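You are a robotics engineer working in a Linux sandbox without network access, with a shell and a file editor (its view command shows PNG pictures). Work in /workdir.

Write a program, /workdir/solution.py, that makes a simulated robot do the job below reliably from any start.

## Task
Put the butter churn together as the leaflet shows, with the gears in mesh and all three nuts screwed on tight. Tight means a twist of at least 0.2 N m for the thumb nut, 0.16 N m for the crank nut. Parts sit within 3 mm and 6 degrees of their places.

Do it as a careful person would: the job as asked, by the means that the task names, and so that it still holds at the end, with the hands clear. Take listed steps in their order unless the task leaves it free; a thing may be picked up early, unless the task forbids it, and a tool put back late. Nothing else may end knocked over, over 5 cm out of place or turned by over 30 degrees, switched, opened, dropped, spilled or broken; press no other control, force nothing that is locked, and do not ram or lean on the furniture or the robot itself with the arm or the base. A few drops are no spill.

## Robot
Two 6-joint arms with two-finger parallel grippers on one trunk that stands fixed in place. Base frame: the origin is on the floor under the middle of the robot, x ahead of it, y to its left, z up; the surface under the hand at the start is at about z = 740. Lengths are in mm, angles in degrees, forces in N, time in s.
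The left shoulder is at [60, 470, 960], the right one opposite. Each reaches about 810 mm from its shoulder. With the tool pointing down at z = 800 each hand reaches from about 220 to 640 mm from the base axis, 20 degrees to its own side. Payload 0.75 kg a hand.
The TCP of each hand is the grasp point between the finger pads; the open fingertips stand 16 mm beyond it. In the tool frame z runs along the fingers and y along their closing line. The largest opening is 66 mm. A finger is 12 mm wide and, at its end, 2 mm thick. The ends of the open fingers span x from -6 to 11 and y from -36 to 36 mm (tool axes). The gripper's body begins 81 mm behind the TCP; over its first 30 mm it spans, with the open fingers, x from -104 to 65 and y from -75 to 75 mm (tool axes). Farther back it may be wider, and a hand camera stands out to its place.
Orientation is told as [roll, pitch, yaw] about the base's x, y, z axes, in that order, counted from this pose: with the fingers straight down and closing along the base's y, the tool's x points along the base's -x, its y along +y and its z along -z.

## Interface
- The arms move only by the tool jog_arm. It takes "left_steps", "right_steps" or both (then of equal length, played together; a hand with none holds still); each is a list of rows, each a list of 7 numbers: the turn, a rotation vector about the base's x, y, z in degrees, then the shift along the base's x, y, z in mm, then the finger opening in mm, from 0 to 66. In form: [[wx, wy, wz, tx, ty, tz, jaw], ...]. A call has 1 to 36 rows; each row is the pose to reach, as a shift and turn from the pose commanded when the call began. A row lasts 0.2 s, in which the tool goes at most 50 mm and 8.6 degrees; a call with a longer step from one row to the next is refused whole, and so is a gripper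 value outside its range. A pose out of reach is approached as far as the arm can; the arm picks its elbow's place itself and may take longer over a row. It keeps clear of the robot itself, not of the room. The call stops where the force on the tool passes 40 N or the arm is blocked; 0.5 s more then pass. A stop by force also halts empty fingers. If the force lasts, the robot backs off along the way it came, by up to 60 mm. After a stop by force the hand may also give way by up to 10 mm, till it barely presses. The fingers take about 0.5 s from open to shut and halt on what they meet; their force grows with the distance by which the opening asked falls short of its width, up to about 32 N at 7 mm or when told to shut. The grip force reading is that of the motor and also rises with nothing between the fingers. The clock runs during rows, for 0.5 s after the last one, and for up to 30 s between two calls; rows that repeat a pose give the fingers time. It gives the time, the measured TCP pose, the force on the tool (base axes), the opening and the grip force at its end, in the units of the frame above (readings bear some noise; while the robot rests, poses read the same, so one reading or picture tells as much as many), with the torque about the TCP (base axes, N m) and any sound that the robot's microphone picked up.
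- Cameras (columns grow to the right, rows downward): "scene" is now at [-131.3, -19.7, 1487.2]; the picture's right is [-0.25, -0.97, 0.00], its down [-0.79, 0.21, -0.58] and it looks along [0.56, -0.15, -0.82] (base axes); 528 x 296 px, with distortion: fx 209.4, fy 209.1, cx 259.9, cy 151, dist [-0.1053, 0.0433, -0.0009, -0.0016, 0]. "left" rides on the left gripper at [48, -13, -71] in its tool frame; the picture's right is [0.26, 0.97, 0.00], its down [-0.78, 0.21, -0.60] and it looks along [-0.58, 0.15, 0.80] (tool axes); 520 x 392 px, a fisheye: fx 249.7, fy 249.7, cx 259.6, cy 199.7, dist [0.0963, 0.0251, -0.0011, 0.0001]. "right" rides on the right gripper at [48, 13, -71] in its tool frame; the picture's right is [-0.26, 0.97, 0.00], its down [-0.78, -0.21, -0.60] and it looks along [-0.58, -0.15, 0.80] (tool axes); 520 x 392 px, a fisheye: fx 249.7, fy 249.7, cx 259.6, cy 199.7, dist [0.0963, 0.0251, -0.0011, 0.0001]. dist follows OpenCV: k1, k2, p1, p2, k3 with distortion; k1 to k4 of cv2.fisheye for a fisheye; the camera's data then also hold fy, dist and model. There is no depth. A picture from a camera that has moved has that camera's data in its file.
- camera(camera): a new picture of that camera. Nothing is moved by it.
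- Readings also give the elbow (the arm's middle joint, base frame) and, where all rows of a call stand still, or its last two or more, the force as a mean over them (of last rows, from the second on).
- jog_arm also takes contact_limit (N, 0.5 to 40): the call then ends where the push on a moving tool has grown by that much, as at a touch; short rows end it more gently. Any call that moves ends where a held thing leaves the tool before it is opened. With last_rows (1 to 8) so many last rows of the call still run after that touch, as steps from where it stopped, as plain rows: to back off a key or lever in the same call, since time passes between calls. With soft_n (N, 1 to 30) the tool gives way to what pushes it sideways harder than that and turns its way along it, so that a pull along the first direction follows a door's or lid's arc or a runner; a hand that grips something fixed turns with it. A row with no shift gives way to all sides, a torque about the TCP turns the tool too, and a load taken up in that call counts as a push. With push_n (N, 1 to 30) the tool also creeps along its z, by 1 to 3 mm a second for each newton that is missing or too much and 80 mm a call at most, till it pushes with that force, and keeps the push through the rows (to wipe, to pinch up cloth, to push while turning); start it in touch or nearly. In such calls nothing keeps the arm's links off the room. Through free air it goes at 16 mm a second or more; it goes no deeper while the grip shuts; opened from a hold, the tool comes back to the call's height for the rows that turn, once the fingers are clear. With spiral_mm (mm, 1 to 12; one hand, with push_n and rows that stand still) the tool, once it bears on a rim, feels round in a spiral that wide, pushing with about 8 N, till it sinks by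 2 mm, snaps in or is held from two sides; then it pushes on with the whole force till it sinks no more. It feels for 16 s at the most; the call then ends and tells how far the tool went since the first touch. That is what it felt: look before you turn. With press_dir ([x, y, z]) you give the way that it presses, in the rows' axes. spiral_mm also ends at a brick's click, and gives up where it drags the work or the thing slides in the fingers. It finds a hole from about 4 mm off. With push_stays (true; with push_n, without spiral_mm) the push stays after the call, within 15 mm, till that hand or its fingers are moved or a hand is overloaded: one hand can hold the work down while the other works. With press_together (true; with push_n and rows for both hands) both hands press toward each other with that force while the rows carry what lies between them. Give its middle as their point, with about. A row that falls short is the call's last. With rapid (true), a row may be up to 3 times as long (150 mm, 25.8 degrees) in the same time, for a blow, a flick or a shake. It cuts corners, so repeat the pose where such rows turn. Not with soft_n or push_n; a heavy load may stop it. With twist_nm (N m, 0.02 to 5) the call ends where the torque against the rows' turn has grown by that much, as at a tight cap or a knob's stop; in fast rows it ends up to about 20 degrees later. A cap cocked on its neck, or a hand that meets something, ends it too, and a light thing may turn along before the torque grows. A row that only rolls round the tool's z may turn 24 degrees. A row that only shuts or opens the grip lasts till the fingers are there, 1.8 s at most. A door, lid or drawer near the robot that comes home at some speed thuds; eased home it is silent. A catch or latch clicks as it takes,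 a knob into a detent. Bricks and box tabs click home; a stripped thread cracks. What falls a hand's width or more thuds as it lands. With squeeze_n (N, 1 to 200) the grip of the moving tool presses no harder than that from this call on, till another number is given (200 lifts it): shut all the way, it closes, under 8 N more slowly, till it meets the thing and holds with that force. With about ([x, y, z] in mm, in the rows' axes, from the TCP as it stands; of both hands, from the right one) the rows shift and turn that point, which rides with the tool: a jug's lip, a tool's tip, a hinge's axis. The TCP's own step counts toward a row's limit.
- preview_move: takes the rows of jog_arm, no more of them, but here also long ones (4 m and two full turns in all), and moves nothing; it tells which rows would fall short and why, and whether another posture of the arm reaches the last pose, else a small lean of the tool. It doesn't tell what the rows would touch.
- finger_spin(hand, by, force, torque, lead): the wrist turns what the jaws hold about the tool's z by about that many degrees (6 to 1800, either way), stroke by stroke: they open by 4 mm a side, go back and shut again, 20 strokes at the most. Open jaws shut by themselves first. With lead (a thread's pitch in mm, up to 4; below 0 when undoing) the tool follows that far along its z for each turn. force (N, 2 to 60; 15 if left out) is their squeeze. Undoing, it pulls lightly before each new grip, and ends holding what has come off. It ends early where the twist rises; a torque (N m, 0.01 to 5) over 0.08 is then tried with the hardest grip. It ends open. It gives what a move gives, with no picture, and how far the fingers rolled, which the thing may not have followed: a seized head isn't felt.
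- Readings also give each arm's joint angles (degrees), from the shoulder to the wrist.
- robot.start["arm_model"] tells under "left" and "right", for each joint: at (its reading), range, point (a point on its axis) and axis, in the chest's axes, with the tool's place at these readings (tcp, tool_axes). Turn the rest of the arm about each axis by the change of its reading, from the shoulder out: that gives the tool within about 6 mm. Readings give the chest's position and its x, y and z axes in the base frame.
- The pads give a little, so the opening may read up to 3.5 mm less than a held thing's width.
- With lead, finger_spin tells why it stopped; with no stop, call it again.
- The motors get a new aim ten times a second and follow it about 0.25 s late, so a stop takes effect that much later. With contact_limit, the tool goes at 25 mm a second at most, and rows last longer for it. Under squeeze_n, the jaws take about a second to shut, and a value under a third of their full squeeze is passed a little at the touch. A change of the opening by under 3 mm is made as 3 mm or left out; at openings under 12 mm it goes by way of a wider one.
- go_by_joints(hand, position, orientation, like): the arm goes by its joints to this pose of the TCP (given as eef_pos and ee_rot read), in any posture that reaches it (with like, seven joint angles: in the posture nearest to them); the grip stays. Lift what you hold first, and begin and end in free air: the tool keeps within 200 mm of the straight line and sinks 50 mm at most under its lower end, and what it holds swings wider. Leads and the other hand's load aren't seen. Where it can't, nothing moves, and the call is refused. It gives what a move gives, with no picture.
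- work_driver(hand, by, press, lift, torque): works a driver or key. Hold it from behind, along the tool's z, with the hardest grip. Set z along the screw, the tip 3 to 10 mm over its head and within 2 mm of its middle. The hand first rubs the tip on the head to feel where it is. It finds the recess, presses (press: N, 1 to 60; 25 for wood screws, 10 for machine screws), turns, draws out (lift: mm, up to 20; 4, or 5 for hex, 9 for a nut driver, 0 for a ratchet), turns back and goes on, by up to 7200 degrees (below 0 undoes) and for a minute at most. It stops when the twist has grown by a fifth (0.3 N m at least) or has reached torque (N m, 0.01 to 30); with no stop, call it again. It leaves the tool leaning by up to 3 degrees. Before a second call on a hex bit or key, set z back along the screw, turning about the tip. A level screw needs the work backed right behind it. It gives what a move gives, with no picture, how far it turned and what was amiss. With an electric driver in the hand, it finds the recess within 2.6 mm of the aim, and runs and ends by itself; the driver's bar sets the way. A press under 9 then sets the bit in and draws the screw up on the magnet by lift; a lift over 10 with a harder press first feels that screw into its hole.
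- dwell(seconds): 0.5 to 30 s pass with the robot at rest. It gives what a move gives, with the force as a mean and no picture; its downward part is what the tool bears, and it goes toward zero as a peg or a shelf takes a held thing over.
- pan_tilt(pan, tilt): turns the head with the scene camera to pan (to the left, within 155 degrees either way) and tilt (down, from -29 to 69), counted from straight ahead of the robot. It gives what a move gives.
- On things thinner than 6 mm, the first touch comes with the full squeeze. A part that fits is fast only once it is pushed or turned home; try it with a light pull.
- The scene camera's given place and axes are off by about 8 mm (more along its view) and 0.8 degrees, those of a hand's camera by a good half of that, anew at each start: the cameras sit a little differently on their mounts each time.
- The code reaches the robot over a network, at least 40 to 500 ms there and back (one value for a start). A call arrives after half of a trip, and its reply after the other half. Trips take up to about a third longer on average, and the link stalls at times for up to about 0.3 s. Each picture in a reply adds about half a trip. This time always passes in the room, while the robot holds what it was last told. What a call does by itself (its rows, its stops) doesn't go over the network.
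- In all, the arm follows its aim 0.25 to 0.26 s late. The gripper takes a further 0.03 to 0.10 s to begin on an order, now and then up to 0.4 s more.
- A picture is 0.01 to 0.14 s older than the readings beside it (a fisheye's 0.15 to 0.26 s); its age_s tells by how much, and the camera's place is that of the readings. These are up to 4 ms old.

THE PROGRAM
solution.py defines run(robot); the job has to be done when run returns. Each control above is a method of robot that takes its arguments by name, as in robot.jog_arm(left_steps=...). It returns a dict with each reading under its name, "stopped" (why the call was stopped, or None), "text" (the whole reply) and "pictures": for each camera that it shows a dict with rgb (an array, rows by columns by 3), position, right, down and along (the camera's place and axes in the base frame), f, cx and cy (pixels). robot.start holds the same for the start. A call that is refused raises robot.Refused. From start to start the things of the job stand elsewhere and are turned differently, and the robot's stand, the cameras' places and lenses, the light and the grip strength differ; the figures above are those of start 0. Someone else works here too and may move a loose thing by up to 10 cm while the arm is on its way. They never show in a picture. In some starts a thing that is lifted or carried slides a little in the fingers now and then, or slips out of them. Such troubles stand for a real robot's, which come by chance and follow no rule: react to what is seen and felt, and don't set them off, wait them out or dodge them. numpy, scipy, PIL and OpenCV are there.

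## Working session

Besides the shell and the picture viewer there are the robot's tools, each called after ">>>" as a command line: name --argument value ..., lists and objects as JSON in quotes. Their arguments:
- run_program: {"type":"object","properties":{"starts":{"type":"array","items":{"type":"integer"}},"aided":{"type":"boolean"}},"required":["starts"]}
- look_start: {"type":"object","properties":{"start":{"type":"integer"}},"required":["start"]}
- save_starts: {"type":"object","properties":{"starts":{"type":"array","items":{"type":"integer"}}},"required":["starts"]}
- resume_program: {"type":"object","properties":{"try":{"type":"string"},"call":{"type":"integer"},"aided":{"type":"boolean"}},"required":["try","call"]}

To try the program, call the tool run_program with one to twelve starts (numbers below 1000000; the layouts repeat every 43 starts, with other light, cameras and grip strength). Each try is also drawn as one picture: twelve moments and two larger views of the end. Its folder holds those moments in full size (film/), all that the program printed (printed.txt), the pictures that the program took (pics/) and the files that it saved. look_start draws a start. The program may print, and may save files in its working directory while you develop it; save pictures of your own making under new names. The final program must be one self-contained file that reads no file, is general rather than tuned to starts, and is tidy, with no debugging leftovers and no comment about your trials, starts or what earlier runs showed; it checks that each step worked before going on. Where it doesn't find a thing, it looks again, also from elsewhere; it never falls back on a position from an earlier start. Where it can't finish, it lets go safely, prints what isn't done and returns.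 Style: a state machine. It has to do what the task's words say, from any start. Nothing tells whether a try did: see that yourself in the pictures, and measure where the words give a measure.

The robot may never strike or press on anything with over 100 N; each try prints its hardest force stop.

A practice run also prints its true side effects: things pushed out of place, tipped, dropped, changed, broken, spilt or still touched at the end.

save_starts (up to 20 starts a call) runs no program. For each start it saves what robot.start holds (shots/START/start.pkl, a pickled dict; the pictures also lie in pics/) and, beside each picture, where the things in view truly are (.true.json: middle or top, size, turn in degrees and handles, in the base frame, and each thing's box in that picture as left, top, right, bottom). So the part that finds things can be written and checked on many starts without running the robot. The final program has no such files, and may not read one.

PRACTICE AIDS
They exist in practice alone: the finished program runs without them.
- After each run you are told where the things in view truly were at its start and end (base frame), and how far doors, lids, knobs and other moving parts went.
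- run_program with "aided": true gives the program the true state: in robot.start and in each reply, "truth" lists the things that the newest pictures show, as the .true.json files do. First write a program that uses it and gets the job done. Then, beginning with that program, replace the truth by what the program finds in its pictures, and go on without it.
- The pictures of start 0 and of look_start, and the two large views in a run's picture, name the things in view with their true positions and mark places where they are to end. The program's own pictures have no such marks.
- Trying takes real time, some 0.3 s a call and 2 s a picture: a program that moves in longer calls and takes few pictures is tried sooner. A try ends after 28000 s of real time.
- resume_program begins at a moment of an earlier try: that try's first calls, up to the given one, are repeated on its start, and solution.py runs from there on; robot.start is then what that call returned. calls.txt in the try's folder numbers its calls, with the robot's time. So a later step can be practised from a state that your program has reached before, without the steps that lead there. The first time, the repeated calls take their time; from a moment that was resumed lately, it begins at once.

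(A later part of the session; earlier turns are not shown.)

```bash
cd /workdir; ls; ls dev; ls runs | tail -30; wc -l src/*
```

```text
dev
pics
runs
shots
solution.py
src
start0
tools
a.pkl
b.pkl
ba.py
ba1.pkl
ba2.pkl
ba3.pkl
base0.py
bench.py
bench0.pkl
bench_prep.py
coarse.pkl
cov.pkl
cq.pkl
cq.py
cq2.py
d1.py
d2.py
d3.py
d4.py
d5.py
d6.py
d7.py
e.py
e1.py
e2.py
e2a.py
e3.py
e4.py
e5.py
ed.py
fing.pkl
fing.py
flip.pkl
hooks.py
hooks2.py
kin_dev.py
lib.py
main1.py
mk.py
mnt.pkl
o1.txt
o2.txt
p1_geo.py
p1_old.py
plot.py
r1.pkl
r2.pkl
s1.py
shapes_dev.py
show.py
sm.py
src_v1
src_v2
src_v3
src_v4
src_v5
t_ask.py
t_bias.py
t_bias2.py
t_buf.py
t_cal.py
t_cov.py
t_cov2.py
t_cov3.py
t_cr.py
t_dbg.py
t_flip.py
t_flip2.py
t_flip3.py
t_h.py
t_hh.py
t_hv.py
t_inj.py
t_jar.py
t_job.py
t_lid.py
t_lid2.py
t_lie.py
t_lie2.py
t_lie3.py
t_lie4.py
t_lie5.py
t_lie6.py
t_mnt.py
t_mnt2.py
t_mnt3.py
t_mount.py
t_plate.py
t_play.py
t_post.py
t_sh.py
t_sl2.py
t_slid.py
t_slip.py
t_sq.py
t_sq2.py
t_stop.py
t_stud.py
t_stud2.py
t_thread.py
t_tray.py
t_trunk.py
t_trunk2.py
t_x.py
tr.py
trunk.pkl
x1.py
x10.py
x11.py
x12.py
x2.py
x2b.py
x3.py
x4.py
x5.py
x6.py
x7.py
x8.py
x9.py
x_drop.py
x_go.py
x_hand.py
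x_slip.py
x_slip2.py
046_start68
046_start69
046_start70
046_start71
046_start72
047_start88
047_start89
047_start90
047_start92
047_start93
047_start94
047_start95
047_start96
047_start97
047_start98
048_start88
049_start88
050_start89
051_start92
052_start89
053_start92
054_start95
055_start129
055_start131
055_start134
055_start137
055_start140
055_start143
055_start146
055_start149
   282 src/p1_geo.py
   279 src/p2_parts.py
   261 src/p3_sight.py
   334 src/p4_arm.py
   307 src/p5_bench.py
   427 src/p6_hand.py
   305 src/p7_job.py
  2195 total
```

```bash
cd /workdir; cat src/p4_arm*
```

```text
# ---------------------------------------------------------------- arms

JOINTS = [0, 1, 3, 4, 5, 6]
FINE = [1, 3, 4]
PLAY = np.array([0.22, 0.6, 0.5, 0.15, 0.18, 0.35])
DROOP = np.array([0.0, 0.00127, 0.0015, 0.0, 0.0, 0.0])
REACH = 588.0
OPEN = 66.0
BULGES = [(0, 75, -96), (0, -75, -96), (-104, 0, -110), (65, 0, -80), (0, 0, -200)]
TRUNK_FRONT, TRUNK_TOP = 155.0, 860.0


class Trouble(Exception):
    """A step did not work."""


def eased(count):
    """Shares of a way, row by row, that begin and end gently."""
    shares = np.arange(1, count + 1) / count
    return shares - 0.2 * np.sin(2 * np.pi * shares) / (2 * np.pi)


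class Chain:
    """An arm's kinematics."""

    def __init__(self, model, chest):
        self.rest = np.array(model['at'])[JOINTS]
        self.limits = np.array(model['range'])[JOINTS]
        self.points = np.array(model['point'])[JOINTS] + chest
        self.axes = unit(np.array(model['axis'])[JOINTS])
        self.tool = pose(np.array(model['tcp']) + chest, Rotation.from_matrix(np.array(model['tool_axes']).T).as_matrix())
        self.shoulder, self.sense = self.points[1], np.sign(self.axes[0, 2])
        self.hand = norm(self.tool[:3, 3] - self.points[4])

    def forward(self, joints):
        """The tool's pose, and a point and the direction of each joint's axis."""
        T, points, axes = np.eye(4), np.zeros((6, 3)), np.zeros((6, 3))
        for k, angle in enumerate(joints - self.rest):
            points[k], axes[k] = apply(T, self.points[k]), T[:3, :3] @ self.axes[k]
            R = turn(self.axes[k] * angle)
            T = T @ pose(self.points[k] - R @ self.points[k], R)
        return T @ self.tool, points, axes

    def slopes(self, joints, point=(0, 0, 0)):
        """The tool's pose, and how a point of the tool shifts and turns with each joint."""
        T, points, axes = self.forward(joints)
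        return T, np.r_[np.radians(np.cross(axes, apply(T, point) - points)).T, axes.T]

    def load(self, joints):
        """The moment of the arm's own weight about each joint, in units of the hand's weight."""
        T, points, axes = self.forward(joints)
        masses = [(1, 0.6, (points[1] + points[2]) / 2), (2, 0.6, points[3]), (5, 1.0, (points[4] + T[:3, 3]) / 2)]
        return sum(-mass * np.cross(axes, place - points)[:, 2] * (np.arange(6) <= link) for link, mass, place in masses)

    def wrist(self, T):
        return T[:3, 3] - self.hand * T[:3, 2]

    def inverse(self, goal, joints=None):
        if joints is None:
            heading = bearing(self.wrist(goal) - self.shoulder)
            joints = np.array([self.sense * heading, 30, 80, 0, 60, self.sense * wrap(heading - yaw_of(goal @ pose(axes=DOWN)))])
        for _ in range(30):
            T, J = self.slopes(joints)
            error = np.r_[goal[:3, 3] - T[:3, 3], turn_of(goal[:3, :3] @ T[:3, :3].T)]
            if np.abs(error).max() < 2e-3:
                break
            step = np.linalg.solve(J.T @ J + 1e-5 * np.eye(6), J.T @ error)
            joints = joints + step / max(1, np.abs(step).max() / 20)
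        return joints


class Arm:
    """One arm with its camera. Poses are true ones: the readings put right by the calibration."""

    def __init__(self, robot, side):
        self.robot, self.side, start = robot, side, robot.start
        self.chain = Chain(start['arm_model'][side], np.array(start['chest position']))
        self.errors = np.zeros(8)
        self.take(start)
        self.aimed, self.sure, self.trail, self.jaw = self.joints, False, np.zeros(6), OPEN
        self.told_mount = inv(self.chain.forward(self.joints)[0]) @ Picture(start['pictures'][side]).told
        self.mount, self.mount_support, self.cargo = self.told_mount, 0.0, None

    def take(self, reply):
        self.reply = reply
        read = {name: reply[f'{self.side}_{name}'] for name in ('eef_pos', 'ee_rot', 'joint angles', 'opening', 'ft_force')}
        axes = Rotation.from_euler('xyz', read['ee_rot'], degrees=True).as_matrix() @ DOWN
        self.joints = self.chain.inverse(pose(read['eef_pos'], axes), np.array(read['joint angles'])[JOINTS])
        self.opening, self.force = read['opening'], np.array(read['ft_force'])
        self.twist = float(axes[:, 2] @ reply[self.side + '_ft_torque'])

    def bent(self, joints, errors=None):
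        """The links' true angles at these readings: each has an offset, and two give under the arm's weight."""
        errors = self.errors if errors is None else errors
        return joints + errors[:6] + np.r_[0, errors[6:], 0, 0, 0] * (self.chain.load(joints) - (0, 800, 350, 0, 0, 0)) / 1000

    @property
    def pose(self):
        return self.chain.forward(self.bent(self.joints))[0]

    def joints_for(self, goal, near=None):
        angles = self.chain.inverse(goal, None if near is None else near + self.errors[:6])
        return 2 * angles - self.errors[:6] - self.bent(angles - self.errors[:6])

    def stretch(self, goal):
        return norm(self.chain.wrist(goal) - self.chain.shoulder)

    @staticmethod
    def trunk_room(goal):
        """How far the wrist and the gripper's body stay ahead of the robot's trunk, or above it."""
        x, _, z = apply(goal, BULGES).T
        return (x + 1.5 * np.maximum(z - TRUNK_TOP, 0)).min() - TRUNK_FRONT

    def axes(self, place, lean=0.0, roll=0.0):
        """Fingers down and leaning away from the shoulder; without roll the camera is on the shoulder's side."""
        heading = bearing(np.asarray(place) - self.chain.shoulder)
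        return turn((0, 0, heading)) @ turn((0, -lean, 0)) @ turn((0, 0, roll)) @ DOWN

    # -- motion

    @property
    def slack(self):
        """How far each joint's aim lies beyond the one that would just hold it."""
        return self.aimed - self.aim(self.joints, 0)

    def aim(self, joints, slack):
        """The angles to command, so that the soft joints come to rest at these readings."""
        return joints - DROOP * self.chain.load(joints) - self.trail + slack

    def rows_for(self, aims):
        origin = self.chain.forward(self.aimed)[0]
        poses = [self.chain.forward(aim)[0] for aim in aims]
        return [[*map(float, turn_of(T[:3, :3] @ origin[:3, :3].T)), *map(float, (T - origin)[:3, 3]), self.jaw] for T in poses]

    @staticmethod
    def taken_up(slack, change):
        """The slack that each joint needs to make its change; the shoulder may need more to lift the arm."""
        way = np.sign(change)
        most = PLAY * np.where(way * (0, 1, 0, 0, 0, 0) < 0, 2.5, 1.35)
        return np.where(way == 0, slack, way * np.clip(way * slack, PLAY, most))

    @property
    def dropped(self):
        return self.cargo is not None and self.opening < 0.6 * self.cargo.grip.width

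    def account(self, reply, aim):
        self.take(reply)
        if 'out of reach' in reply['text'] or 'would meet the robot' in reply['text']:
            reply['stopped'] = reply['stopped'] or 'out of reach'
        self.aimed = self.joints if reply['stopped'] else aim
        self.sure &= not reply['stopped']
        if self.dropped:
            raise Trouble(f'the {self.cargo.name} slipped out of the {self.side} hand')
        return reply

    def anchor(self):
        """In free air: commands a whole pose, so that the aim is known exactly."""
        aim = self.aim(self.joints, 0)
        T = self.chain.forward(aim)[0]
        angles = Rotation.from_matrix(T[:3, :3] @ DOWN).as_euler('xyz', degrees=True)
        self.sure = True
        self.account(self.robot.go_by_joints(hand=self.side, position=T[:3, 3].tolist(), orientation=angles.tolist()), aim)

    def way(self, goal):
        """Poses along the straight way to a goal, turning the way round that the last joint allows."""
        start, end = self.pose, self.joints_for(goal)
        swing = goal[:3, :3] @ start[:3, :3].T
        expected = self.chain.sense * (end[0] - self.joints[0] - wrap(end[5]) + self.joints[5])
        yaw = expected + wrap(yaw_of(swing) - expected)
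        tilt = turn_of(turn((0, 0, -yaw)) @ swing)
        count = int(max(norm((goal - start)[:3, 3]), 3 * abs(yaw), 3 * norm(tilt)) / 20) + 2
        return [pose(start[:3, 3] + share * (goal - start)[:3, 3], turn((0, 0, share * yaw)) @ turn(share * tilt) @ start[:3, :3])
                for share in np.linspace(0, 1, count)]

    def course(self, poses, places):
        """Joint readings and slacks at these fractional places along a list of poses."""
        path, slacks, joints, slack = [], [], self.joints, self.slack
        for place in places:
            k = min(int(place), len(poses) - 2)
            before, joints = joints, self.joints_for(between(poses[k], poses[k + 1], place - k), joints)
            way = np.sign(joints - before) * (np.abs(joints - before) > 0.05)
            slack = np.where(way == 0, slack, way * PLAY)
            path.append(joints)
            slacks.append(slack)
        return np.array(path), np.array(slacks)

    def play(self, path, slacks, hold=1):
        aims = [self.aim(joints, slack) for joints, slack in zip(path, slacks)]
        reply = self.account(self.robot.jog_arm(**{self.side + '_steps': self.rows_for(aims + aims[-1:] * hold)}), aims[-1])
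        if reply['stopped']:
            raise Trouble(f'the {self.side} arm was stopped: {reply["stopped"]}')

    def follow(self, poses, pace):
        """Goes along poses through free air, and learns how the joints trail their aims."""
        if max(map(self.stretch, poses[1:])) > max(REACH + 10, self.stretch(poses[0])):
            raise Trouble(f'the {self.side} hand cannot reach {np.round(poses[-1][:3, 3])}')
        steps = [step_of(inv(A) @ B) for A, B in zip(poses, poses[1:])]
        lengths = np.cumsum([0] + [max(norm(step[:3]), 5 * norm(step[3:]), 1e-3) for step in steps])
        legs = int(lengths[-1] / (27 * pace)) + 1
        for leg in range(legs):
            shares = (leg + eased(int(1.2 * lengths[-1] / legs / pace + 1.5))) / legs
            before = self.joints
            path, slacks = self.course(poses, np.interp(shares * lengths[-1], lengths, np.arange(len(poses))))
            self.play(path, slacks, hold=2)
            slack, moved = self.slack, np.abs(self.joints - before) > 1.5
            self.trail += np.where(moved, 0.5 * (slacks[-1] - slack), np.clip(slack, -1.35 * PLAY, 1.35 * PLAY) - slack)

    def travel(self, goal, pace=25.0):
        self.follow(self.way(goal), pace)

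    def slide(self, goal):
        """A short straight move while the tool may be touching something."""
        self.play(*self.course([self.pose, goal], eased(int(norm((goal - self.pose)[:3, 3]) / 5) + 2)))

    def miss(self, goal, point):
        T = self.pose
        return np.r_[apply(goal, point) - apply(T, point), turn_of(goal[:3, :3] @ T[:3, :3].T)]

    def settle(self, goal, point=(0, 0, 0), within=(0.8, 1.5, 1.2), tries=8):
        """Creeps to a pose till a point of the tool is within (sideways, up or down, degrees) of its place."""
        rested = np.zeros(6, bool)
        for attempt in range(tries):
            error = self.miss(goal, point)
            roll = error[3:] @ self.pose[:3, 2]
            within = np.multiply(within, 1.15 if attempt > 2 else 1)
            if norm(error[3:] - roll * self.pose[:3, 2]) > within[2] * (1 + (attempt > 1)) or norm(error[:2]) > 3 + within[0]:
                change = self.joints_for(goal, self.joints) - self.joints
            elif abs(error[2]) > within[1] or norm(error[:2]) > within[0] or abs(roll) > within[2]:
                change = self.change_for(error[:3], point) + np.r_[np.zeros(5), roll * self.chain.sense]
                change *= (1, abs(error[2]) > within[1], 1, 1, 1, abs(roll) > within[2] / 2)
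            else:
                return True
            moving = np.abs(change) > 0.1
            slack = np.where(moving, self.taken_up(self.slack, change), self.slack * rested)
            self.shift(change * moving, slack)
            rested = ~moving
        return False

    def shift(self, change, slack):
        """A small move of the joints, which ends with this slack."""
        count = int(np.abs(change + slack - self.slack).sum() / 4) + 1
        shares = np.arange(1, count + 1)[:, None] / count
        self.play(self.joints + shares * change, self.slack + shares * (slack - self.slack))

    def relax(self):
        """Stops pressing on whatever the hand touches."""
        self.shift(np.zeros(6), np.zeros(6))

    def change_for(self, shift, point):
        """Changes of the shoulder and wrist joints that shift a point of the tool."""
        change = np.zeros(6)
        change[FINE] = np.linalg.solve(self.chain.slopes(self.bent(self.joints), point)[1][:3, FINE], shift)
        return change

    def dip(self, shift, point):
        """Lowers a point of the tool from the shoulder, steering it with the wrist."""
        change = self.change_for(shift, point)
        slack = self.taken_up(self.slack, change * (np.abs(change) > 0.1))
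        shares = np.linspace(0, 1, 6)[1:, None] ** np.array([1, 1, 1, 0.01, 0.01, 1])
        self.play(self.joints + shares * change, self.slack + shares * (slack - self.slack))

    def peck(self, shift, point, roll=0.0, lift=3.4):
        """Lifts off from the shoulder, and comes down again with the aim shifted."""
        change = self.change_for(shift, point) + np.r_[np.zeros(5), roll]
        path = [self.joints + share * change - np.r_[0, height * lift, 0, 0, 0, 0]
                for share, height in zip((0, 0, 0.5) + (1,) * 7, (0.5, 1, 1, 1, 1, 0.8, 0.6, 0.4, 0.2, 0))]
        self.play(path, [self.slack] * len(path))

    def roll(self, angle, pace=20.0, axis=0.0, **options):
        """Turns the tool clockwise as seen from behind, about its own axis or one that lies so far along its x."""
        T, count = self.chain.forward(self.aimed)[0], int(np.ceil(abs(angle) / pace))
        angles = np.linspace(0, angle, count + 1)[1:]
        poses = [T @ upright(axis, 0, 0, part) @ pose((-axis, 0, 0)) for part in angles]
        rows = [[*map(float, T[:3, 2] * part), *map(float, (U - T)[:3, 3]), self.jaw] for part, U in zip(angles, poses)]
        aim = self.chain.inverse(poses[-1], self.aimed + np.r_[np.zeros(5), angle * self.chain.sense])
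        return self.account(self.robot.jog_arm(**{self.side + '_steps': rows + rows[-1:]}, **options), aim)

    def grip(self, opening):
        self.jaw = float(np.clip(opening, 0, OPEN))
        self.play([self.joints], [self.slack], hold=2)
        return self.opening

    # -- camera

    def snap(self, gauge=False):
        picture = Picture(self.robot.camera(camera=self.side)['pictures'][self.side])
        if gauge:
            self.gauge_mount(picture)
        picture.mask(finger_shape(round(self.opening, 1)), inv(self.mount))
        picture.joints, picture.tool = self.joints, self.pose
        picture.camera = picture.tool @ self.mount
        return picture

    def gauge_mount(self, picture):
        """Finds how the camera sits on the hand, from the clearest outline of the fingers so far."""
        fingers, told = finger_shape(round(self.opening, 1)), inv(self.told_mount)
        doubt = carry_over(self.told_mount) @ spread(3.5, 3.5, 5, 0.25, 0.25, 0.25) @ carry_over(self.told_mount).T
        for start in (hunt(picture, fingers, None, told, doubt, tries=300)[0], inv(self.mount)):
            fit = Fit(picture, fingers, start, told, doubt, contour=True)
            if fit.support > self.mount_support:
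                self.mount, self.mount_support = inv(fit.pose), fit.support


ARM_DOUBT = spread(0.6, 0.6, 0.6, 0.15, 0.15, 0.15)


def calibrate(arms, sightings, marks):
    """Finds the arms' joint errors and the frame's places that best explain all sightings of the frame.

    A sighting is (arm, joints, fit, index of the frame's place); a mark is (x, y, yaw) of such a place.
    """
    deviation = np.r_[np.tile([3.0] * 6 + [1.0] * 2, len(arms)), np.tile([200.0, 200, 60], len(marks))]
    expected = np.r_[np.zeros(8 * len(arms)), np.ravel(marks)]
    state = np.r_[np.ravel([arm.errors for arm in arms]), np.ravel(marks)]
    for _ in range(6):
        weights, pull = np.diag(deviation ** -2), (expected - state) / deviation ** 2
        for arm, joints, fit, mark in sightings:
            index = np.r_[8 * arms.index(arm) + np.arange(8), 8 * len(arms) + 3 * mark + np.arange(3)]

            def misfit(values):
                camera = arm.chain.forward(arm.bent(joints, values[:8]))[0] @ arm.mount
                return step_of(inv(camera @ fit.pose) @ upright(values[8], values[9], TABLE, values[10]))
            error = misfit(state[index])
            J = np.array([misfit(state[index] + step) - error for step in 0.01 * np.eye(11)]).T / 0.01
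            lever = carry_over(inv(fit.pose))
            trust = np.linalg.inv(np.linalg.inv(fit.weights + 1e-4 * np.eye(6)) + lever @ ARM_DOUBT @ lever.T)
            fit.misfit = float(error @ trust @ error)
            trust = trust / np.sqrt(1 + fit.misfit / 20)
            weights[np.ix_(index, index)] += J.T @ trust @ J
            pull[index] -= J.T @ trust @ error
        state = state + np.linalg.solve(weights, pull)
    for k, arm in enumerate(arms):
        arm.errors = state[8 * k:8 * k + 8]
    return state[8 * len(arms):].reshape(-1, 3)
```

```bash
cd /workdir; cat src/p6_hand*
```

```text
# ---------------------------------------------------------------- a hand at work

CLEAR = 10.0
BACK_OFF = 70.0
LIFT = 40.0
SEATED = 3.0
STROKE = 158.0
FINGERTIP = 16.2
PAD_MIDDLE = 3.0

Grasp = namedtuple('Grasp', 'cost thing grip tool')


def grasp_pose(thing, grip, yaw, lean):
    """The tool's pose in the axes of the thing that it pinches."""
    axes = turn((0, 0, yaw)) @ turn((0, -lean, 0)) @ DOWN
    slant = np.radians(abs(lean))
    point = np.r_[grip.at, grip.tip + (FINGERTIP - grip.pinch[2]) * np.cos(slant) + 5.5 * np.sin(slant)]
    return pose(turn((0, 0, yaw * thing.round)) @ point - axes @ grip.pinch, axes)


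def variants(grip):
    """A grip, and its stand-ins for cramped places, each with what it costs to fall back on it."""
    yield 0, grip
    yield 1, grip._replace(opening=grip.width + 10)
    if grip.high:
        yield 3, grip._replace(tip=grip.high, opening=grip.width + 10)


class Hand(Arm):
    """An arm that knows the bench and handles its things."""

    def __init__(self, robot, side, bench):
        super().__init__(robot, side)
        self.bench, self.sign = bench, np.sign(self.chain.shoulder[1])
        self.idle_twists, self.bad_spots = [-0.13], []

    # -- getting about

    def room(self, T, opening, without=None):
        """The hand's room from all things, and from the table but for the fingers' ends."""
        points, margins = hand_skin(round(opening))
        points = apply(T, points)
        return min((points[:, 2] - margins)[margins > 5].min() - TABLE, self.bench.gap(points, margins, without))

    def load_room(self, T):
        """The load's room, even if it slides down."""
        if self.cargo is None:
            return np.inf
        points = apply(raised(T @ self.cargo.held, -self.cargo.leeway), self.cargo.skin)
        return min(points[:, 2].min() - TABLE, self.bench.gap(points))

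    def within_reach(self, T):
        """The pose, drawn toward the shoulder if need be."""
        out = self.chain.wrist(T) - self.chain.shoulder
        excess = norm(out[:2]) - np.sqrt(max(REACH ** 2 - out[2] ** 2, 0))
        return shifted(T, -max(excess, 0) * unit(out * (1, 1, 0)))

    def cleared(self, T):
        """The pose, raised till the hand and its load are well clear of all things."""
        for height in range(0, 300, 6):
            U = self.within_reach(raised(T, height))
            if min(self.room(U, max(self.jaw, self.opening)), self.load_room(U)) >= CLEAR:
                break
        return U

    def go(self, goal):
        """Goes to a pose, over whatever is in the way."""
        if not self.sure:
            self.anchor()
        way = self.way(goal)
        lifts = maximum_filter1d([(self.cleared(T) - T)[2, 3] for T in way], 5)
        lifts = np.minimum(np.maximum.accumulate(lifts), np.maximum.accumulate(lifts[::-1])[::-1])
        path = [self.within_reach(raised(T, lift)) for T, lift in zip(way, lifts)]
        if lifts[0] > 0:
            self.travel(path[0], 20)
        self.follow([self.pose, *path[1:]], 35 if self.cargo is None else 25)
        if lifts[-1] > 0:
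            self.travel(goal, 15)

    def park(self):
        place = np.array([330, self.sign * 380, 1010.0])
        if norm(self.pose[:3, 3] - place) > 25:
            self.jaw = OPEN
            self.go(pose(place, self.axes(place, 0, -self.sign * 20)))
        self.sure = False

    def view(self, place, distance, lean=0, roll=0, gauge=False):
        """A picture with this place in the part of it that the fingers leave free."""
        offset = np.array([48, 0, -71]) + distance * np.array([-0.31, 0, 0.95])
        for lean in range(lean, 46):
            axes = self.axes(place, lean, roll)
            T = pose(place - axes @ offset, axes)
            if self.stretch(T) < REACH - 8:
                break
        self.jaw = OPEN
        self.go(self.cleared(T))
        return self.snap(gauge)

    def strain(self, poses, grip, without=None, roll=0.0):
        """How awkward it is to shut or open at the first pose and pass the others: infinite where that is not possible."""
        trunk = min(map(self.trunk_room, poses))
        if max(map(self.stretch, poses)) > REACH - 2 or trunk < 0:
            return np.inf
        shutting = min(self.room(poses[0], opening, without) for opening in (grip.width + 2, (grip.width + grip.opening) / 2))
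        if shutting < -2:
            return np.inf
        room, joints = min(shutting + 4, *(self.room(T, grip.opening, without) for T in poses)), self.joints_for(poses[0])
        low, high = self.chain.limits.T
        if room < -2 or joints[4] < 15 or (joints < low + 8).any() or (joints > high - 8).any():
            return np.inf
        points = apply(poses[0], hand_skin(round(grip.opening))[0])
        beyond = (points[:, 0] - 0.58 * (points[:, 2] - TABLE)).max() - 645
        wrist = abs(joints[5] - roll) / 60 + max(35 - joints[4], 0) / 10 + max(abs(joints[3]) - 90, 0) / 10
        return wrist + 0.8 * max(6 - room, 0) + np.clip(beyond / 15, 0, 2) + max(45 - trunk, 0) / 15

    # -- taking

    def ways_to(self, thing, grip):
        """The leans and yaws, in the thing's axes, at which the tool may take it, each with what it costs.

        A long thing that lies has to cross the pads, or it swings out of them.
        """
        if fallen(thing.pose):
            upward, least = bearing(thing.pose[2, :3]), 12 if thing.squat else 56
            leans, skews = (range(120, 152, 4), range(0, 360, 15)) if headlong(thing.pose) else (range(least, 140, 4), (0, 15, -15))
            return [(abs(lean - grip.lean) / 5, side * lean, upward + 90 * (1 + side) + skew)
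                    for lean in leans for side in (1, -1) for skew in skews]
        heading = bearing(thing.pose[:3, 3] - self.chain.shoulder) - yaw_of(thing.pose)
        return [((abs(lean) - grip.lean) / 10 + 3 * (lean != 0 and not any(grip.pinch[:2])) + 5 * (not 0 <= lean < 45), lean, yaw)
                for lean in (*range(grip.lean, 58, 3), *range(-27, -49, -3))
                for yaw in grip.yaws or heading + np.arange(-165, 166, 15)]

    def best_grasp(self, thing, usual):
        best = Grasp(np.inf, thing, usual, None)
        for (extra, grip), (cost, lean, yaw) in itertools.product(variants(usual), self.ways_to(thing, usual)):
            cost += extra
            if cost < best.cost:
                tool = grasp_pose(thing, grip, yaw, lean)
                T = thing.pose @ tool
                cost += 2 * sum(abs(U[:3, 1] @ T[:3, 1]) > 0.75 for U in thing.missed_at(thing.pose))
                cost += self.strain([T, backed(T, BACK_OFF / 2), backed(T, BACK_OFF), raised(T, LIFT)], grip, thing)
                best = min(best, Grasp(cost, thing, grip, tool), key=lambda grasp: grasp.cost)
        return best

    def reach_for(self, grasp):
        """Brings the open fingers around a thing, looking twice on the way."""
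        thing, self.jaw = grasp.thing, grasp.grip.opening
        self.go(backed(thing.pose @ grasp.tool, BACK_OFF))
        for doubt, sway, distance, pace in ((RESTING, 1, 28, 20), (KNOWN, 0.1, 5, 10)):
            fit = self.bench.measure_loose(self.snap(), thing, thing.pose, doubt, sway)
            swung = tilt_of(inv(thing.pose) @ fit.seen) > 25
            thing.pose = fit.seen if fit.good else thing.pose
            if swung or not fit.good:
                thing.sure = False
                raise Trouble(f'the {thing.name} is not where it was')
            self.travel(backed(thing.pose @ grasp.tool, distance), pace)
        self.settle(thing.pose @ grasp.tool, grasp.grip.pinch, (0.7, 0.8, 1.1))

    def clasp(self, name, width, leeway=2.8):
        if abs(self.grip(0) - width) > leeway:
            raise Trouble(f'the fingers closed to {self.opening:.0f} mm, not on the {name}')

    def pick_up(self, grasp):
        part, grip = grasp.thing, grasp.grip
        self.reach_for(grasp)
        if self.grip(0) > grip.width + 2.8 and not fallen(part.pose):
            self.grip(grip.opening)
            self.settle(raised(part.pose @ grasp.tool, 2.5), grip.pinch, (1, 0.8, 1.5))
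        self.clasp(part.name, grip.width, grip.width / 2 if fallen(part.pose) else 2.8)
        held = inv(self.pose) @ part.pose
        part.held = part.grasped = shifted(held, (0, -apply(held @ grasp.tool, part.grip.pinch)[1], 0))
        self.cargo, part.score = part, 0.0
        self.travel(raised(self.pose, LIFT), 12)
        self.check_hold(self.snap(), first=True)

    def check_hold(self, picture, first=False):
        """Sees how the load lies in the fingers. It may have slid or swung; a nut, once lifted, can only slide straight down."""
        part = self.cargo

        def measure(drop, slack):
            held = shifted(part.grasped, -drop * part.grasped[:3, 2])
            lever = carry_over(inv(held))
            play = (1.5 * slack, 1, 1.5 * slack, 1.5, 2.5 * (1 if part.thread else slack), 2.5)
            if part.thread and not first:
                play = (0.3, 0.3, slack, 0.3, 0.3, 0.3)
            doubt = lever @ spread(*play, about=part.grip.pinch) @ lever.T
            return self.bench.measure(picture, part, picture.tool @ held, doubt, VIEW_DOUBT / 100, first)
        fit, slid = measure(0, 1), False
        if not 0 < 0.9 * part.score < fit.score:
            for other in (measure(drop, 3) for drop in np.arange(0, part.leeway, 7)):
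                margin = (1.0 if slid else 1.08) * np.sqrt(max(fit.count / max(other.count, 1), 1))
                if other.score > margin * fit.score and part.could_hang(inv(picture.tool) @ other.seen):
                    fit, slid = other, True
        if fit.score > 0.55 * part.score:
            part.held, part.score = inv(picture.tool) @ fit.seen, fit.score
            part.grasped = part.held if slid or first else part.grasped
        part.pose = picture.tool @ part.held

    def release(self, opening):
        """Lets go and draws the fingers back."""
        if self.cargo is not None:
            self.cargo.pose, self.cargo.held, self.cargo = self.pose @ self.cargo.held, None, None
        self.relax()
        self.grip(opening)
        self.travel(self.within_reach(backed(self.pose, 55)), 15)

    # -- putting down

    def holding(self, T):
        """The tool's pose that holds the load at T."""
        return T @ inv(self.cargo.held)

    def gap_to(self, T):
        """The shift and turn that would bring the load to T."""
        return self.miss(self.holding(T), self.cargo.held[:3, 3])

    def lie_on(self, spot, yaw, tilt):
        """The load's pose on a spot of the table, tipped toward the side that lets the hand stand steeper."""
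        part = self.cargo
        axes = turn((0, 0, yaw)) @ turn(tilt * unit(np.cross(UP, part.held[2, :3]) + 1e-9))
        points = part.skin @ axes.T
        return pose((*(spot - points[:, :2].mean(0) * (tilt > 60)), self.bench.floor(spot) - points[:, 2].min()), axes)

    def free_spot(self, taker, lane):
        """A pose for the load that leaves room around it and that the taker reaches with ease: upright, if that can be."""
        part, bench, best = self.cargo, self.bench, (18.0, None)
        now = self.pose[:2, 3]
        tilts = [(0, 0), (1, 8), (2, 16), (3.5, 22)] + [(4, 33), (4.5, 44), (5.5, 54)] * part.squat
        tilts += [(9 + step, rest + 8 * step) for rest in part.rests[:1] for step in range(3)]
        spots = sorted(np.mgrid[240:500:20, -380:390:20].reshape(2, -1).T, key=lambda spot: norm(spot - now))
        for spot, (extra, tilt), yaw in itertools.product(spots, tilts, range(0, 360, 30)):
            cost = extra + norm(spot - now) / 100 + 3 * sum(norm(spot - bad) < 60 for bad in self.bad_spots)
            if cost < best[0]:
                T = self.lie_on(spot, yaw, tilt)
                cost += 2 * abs(T[:2, 2] @ unit(spot - taker.chain.shoulder[:2])) * (tilt > 60)
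                easy = taker.stretch(pose(T[:3, 3] + (part.grip.tip + 90) * UP, taker.axes(T[:3, 3], part.grip.lean))) < REACH - 25
                if cost < best[0] and easy and bench.gap(apply(T, part.skin)) > 25 and not bench.hinders(part, T, lane, 12):
                    cost += self.strain([self.holding(raised(T, height)) for height in (0, LIFT)], part.grip)
                    best = min(best, (cost, T), key=lambda choice: choice[0])
        if best[1] is None:
            raise Trouble(f'there is no room to put the {part.name} down')
        return best[1]

    def set_down(self, T):
        part = self.cargo
        self.bad_spots.append(T[:2, 3])
        self.go(self.holding(raised(T, 25)))
        self.check_hold(self.snap())
        self.travel(self.holding(raised(T, 6)), 10)
        self.bad_spots.pop()
        for _ in range(4):
            before = self.gap_to(T)[2]
            self.dip((0, 0, min(before, 0) - 3), part.held[:3, 3])
            if self.gap_to(T)[2] < before + 1:
                break
        self.release(max(part.grip.opening, self.opening + 16))
        if tilt_of(T) < 60:
            part.pose = self.bench.rested(part, upright(*part.pose[:3, 3], yaw_of(part.pose)))

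    # -- putting on

    def see_churn(self, picture, guide):
        """Brings the churn's place up to date by one of its parts, if that shows. A glimpse of the frame can only refine it."""
        guide = self.bench.named[guide]
        expected = upright(*guide.pose[:2, 3], TABLE + guide.place[2], yaw_of(guide.pose))
        for doubt in (KNOWN, RESTING):
            fit = self.bench.measure(picture, guide, expected, doubt)
            if guide is self.bench.frame and fit.share < 0.3:
                fit = self.bench.measure(picture, guide, expected, STEADY)
            if fit.good:
                self.bench.move_churn(fit.seen @ inv(guide.local))
                return True
        return False

    def watch(self):
        picture = self.snap()
        self.check_hold(picture)
        return self.see_churn(picture, self.cargo.seat.guide)

    def best_seat(self):
        """The load's pose in the frame that this hand reaches most easily, or None if it is held badly for that."""
        part = self.cargo
        lean = tilt_of(pose(axes=DOWN) @ part.held)
        if part.thread and (lean > 4.5 or norm(part.held[:2, 3]) > 2.0) or part.seat.period and lean > 45:
            return None
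        seats = self.bench.seats(part)
        strains = [self.strain([self.holding(raised(self.bench.frame.pose @ seat, height)) for height in (0, part.seat.entry + 30)],
                               part.grip, roll=-110 if part.thread else 0) for seat in seats]
        return seats[np.argmin(strains)] if min(strains) < np.inf else None

    def hover(self, seat):
        """Brings the load to just above where it meets its seat; where it hides the churn, the camera looks from the side."""
        part, frame = self.cargo, self.bench.frame

        def above(height):
            return self.holding(raised(frame.pose @ seat, part.seat.entry + height))
        door = self.holding(shifted(frame.pose @ seat, frame.pose[:3, :3] @ part.seat.door)) if part.seat.door else above(24)
        for aside in (0, 100, -100):
            self.go(self.cleared(self.within_reach(door @ pose((0, aside, 0)))))
            if self.watch():
                break
        else:
            frame.sure = False
            raise Trouble('the churn is not where it was')
        if aside:
            self.go(self.cleared(door))
        top = above(20 if part.seat.door else (self.pose - above(0))[2, 3])
        self.travel(top, 15)
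        self.settle(top, part.held[:3, 3], (1.5, 3, 1.5), 3)
        self.watch()
        self.travel(above(10), 15)
        self.settle(above(6), part.held[:3, 3], (1.2, 2.5, 1.2), 4)
        self.watch()

    def feel_about(self, seat, attempt):
        """Lifts the load off what it has met, and comes down a little to one side."""
        if attempt % 3 == 0:
            self.watch()
        gap = self.gap_to(self.bench.frame.pose @ seat)
        aside = turn((0, 0, 137.5 * attempt)) @ (0.7 * np.sqrt(max(attempt - 2, 0)), 0, 0)
        period = self.cargo.seat.period
        twist = gap[5] + (0, 0, 3, -3, 6, -6)[attempt % 6] * (0.2 if period == 360 else 1) if period else 0
        self.peck(0.8 * (gap[:3] + aside) * (1, 1, 0), self.cargo.held[:3, 3], -twist * self.chain.sense)

    def lower(self, seat):
        """Feels the load onto what it goes on, and down till it sits."""
        part, attempts = self.cargo, 0
        aim = height = -self.gap_to(self.bench.frame.pose @ seat)[2]
        while height > SEATED or (height < aim + 1.5 and height > -SEATED):
            gap = self.gap_to(self.bench.frame.pose @ seat)
            if height > aim + 3.5:
                if part.seat.entry > 15 and height < min(SEATED + attempts / 2, 5.5):
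                    break
                if attempts == 18:
                    raise Trouble(f'the {part.name} stays {height:.0f} mm above its seat')
                self.feel_about(seat, attempts)
                attempts += 1
            elif 14 < height < part.seat.entry - 2:
                aim = max(height - 14, 6)
                centre = self.gap_to(self.bench.frame.pose @ pose(part.place, seat[:3, :3]))[:2]
                self.slide(shifted(self.pose, np.r_[0.5 * (centre - np.clip(centre, -1.5, 1.5)), aim - height]))
            else:
                aim = min(max(height - 12, -4), part.seat.entry - 6, height - 3)
                self.dip(np.r_[gap[:2] * (height > part.seat.entry), aim - height], part.held[:3, 3])
            height = -self.gap_to(self.bench.frame.pose @ seat)[2]

    # -- screwing

    def start_thread(self, seat):
        """Stands the nut on its stud and gives it a first turn, in which it has to stay there."""
        nut = self.cargo

        def off_stud():
            self.watch()
            return self.gap_to(raised(self.bench.frame.pose @ seat, nut.seat.entry))[:3]
        self.dip(self.gap_to(raised(self.bench.frame.pose @ seat, nut.seat.entry - 5))[:3], nut.held[:3, 3])
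        for attempt in range(7):
            gap = off_stud()
            if norm(gap[:2]) < 1.2 + 0.1 * attempt and abs(gap[2]) < SEATED:
                break
            self.peck(0.8 * gap * (1, 1, 0), nut.held[:3, 3])
        if norm(gap[:2]) > 3.5 or abs(gap[2]) > 2 * SEATED or tilt_of(self.pose @ pose(axes=DOWN)) > 8:
            raise Trouble(f'the {nut.name} does not stand straight on its stud')
        before, angle = self.pose, self.joints[5]
        stopped = self.roll(STROKE - angle, 12, twist_nm=0.15)['stopped']
        nut.turned = self.joints[5] - angle
        drawn_down = (before - self.pose)[2, 3] > 0.45 * PITCH * nut.turned / 360
        if stopped or norm(off_stud()[:2]) > (3.2 if drawn_down else 1.8):
            self.roll(-nut.turned, 16)
            raise Trouble(f'the thread of the {nut.name} did not take')
        self.bench.mount(nut, self.pose @ nut.held)
        nut.held, self.cargo = None, None

    def around(self, nut, height=0.0):
        """The tool's pose, rolled as it is now, that pinches a nut on its stud."""
        height += nut.still_to_go + nut.grip.tip + 1 + FINGERTIP
        return nut.pose @ upright(0, 0, height, yaw_of(inv(nut.pose) @ self.pose @ pose(axes=DOWN))) @ pose(axes=DOWN)

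    def check_around(self, nut, leeway):
        if norm(self.miss(self.around(nut), nut.grip.pinch)[:2]) > leeway:
            raise Trouble(f'the fingers do not stay around the {nut.name}')

    def regrip(self, nut, firmly=False):
        """Opens, rolls back well above the bridge and shuts again. A firm grip lies deeper, with the nut in the middle of the pads."""
        self.relax()
        self.grip(nut.grip.opening - 4)
        self.settle(self.around(nut, 4), nut.grip.pinch, (2, 2.5, 3))
        self.check_around(nut, 5)
        self.roll(-STROKE - self.joints[5], 23)
        self.check_around(nut, 10)
        self.settle(self.around(nut) @ pose((-PAD_MIDDLE * firmly, 0, 2 * firmly)), nut.grip.pinch, (1, 1.5, 1.5))
        self.clasp(nut.name, nut.grip.width)

    def run_down(self, nut):
        """Turns a nut stroke by stroke till it is nearly down, and notes the twist that the wrist reads meanwhile."""
        while nut.turned < nut.thread.turn - 60:
            if self.joints[5] > STROKE - 25 or self.jaw > 0:
                self.regrip(nut)
            angle = self.joints[5]
            self.roll(min(STROKE - 12 - angle, nut.thread.turn - 50 - nut.turned), 16, twist_nm=0.15)
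            nut.turned += self.joints[5] - angle
            if self.reply['stopped']:
                break
            self.idle_twists.append(self.twist)

    def wrench(self, nut):
        """Turns on in small steps till the nut is tight or the fingers slide over its knurl; gives the greatest twist."""
        self.regrip(nut, firmly=True)
        most, borne = 0.0, 0
        while most < nut.thread.twist and borne < 70 and self.joints[5] < STROKE - 12 and self.opening > nut.grip.width - 2:
            step = 2.5 if most > 0.1 else 6
            self.roll(step, axis=PAD_MIDDLE)
            most = max(most, np.median(self.idle_twists) - self.twist)
            borne += step * (most > 0.1)
            nut.turned += step
        return most

    def tighten(self, nut):
        for _ in range(3):
            self.run_down(nut)
            twist = self.wrench(nut)
            if twist > nut.thread.needed + 0.02:
                break
        self.release(nut.grip.opening - 4)
        if twist < nut.thread.needed:
            raise Trouble(f'the {nut.name} is not tight yet')
```

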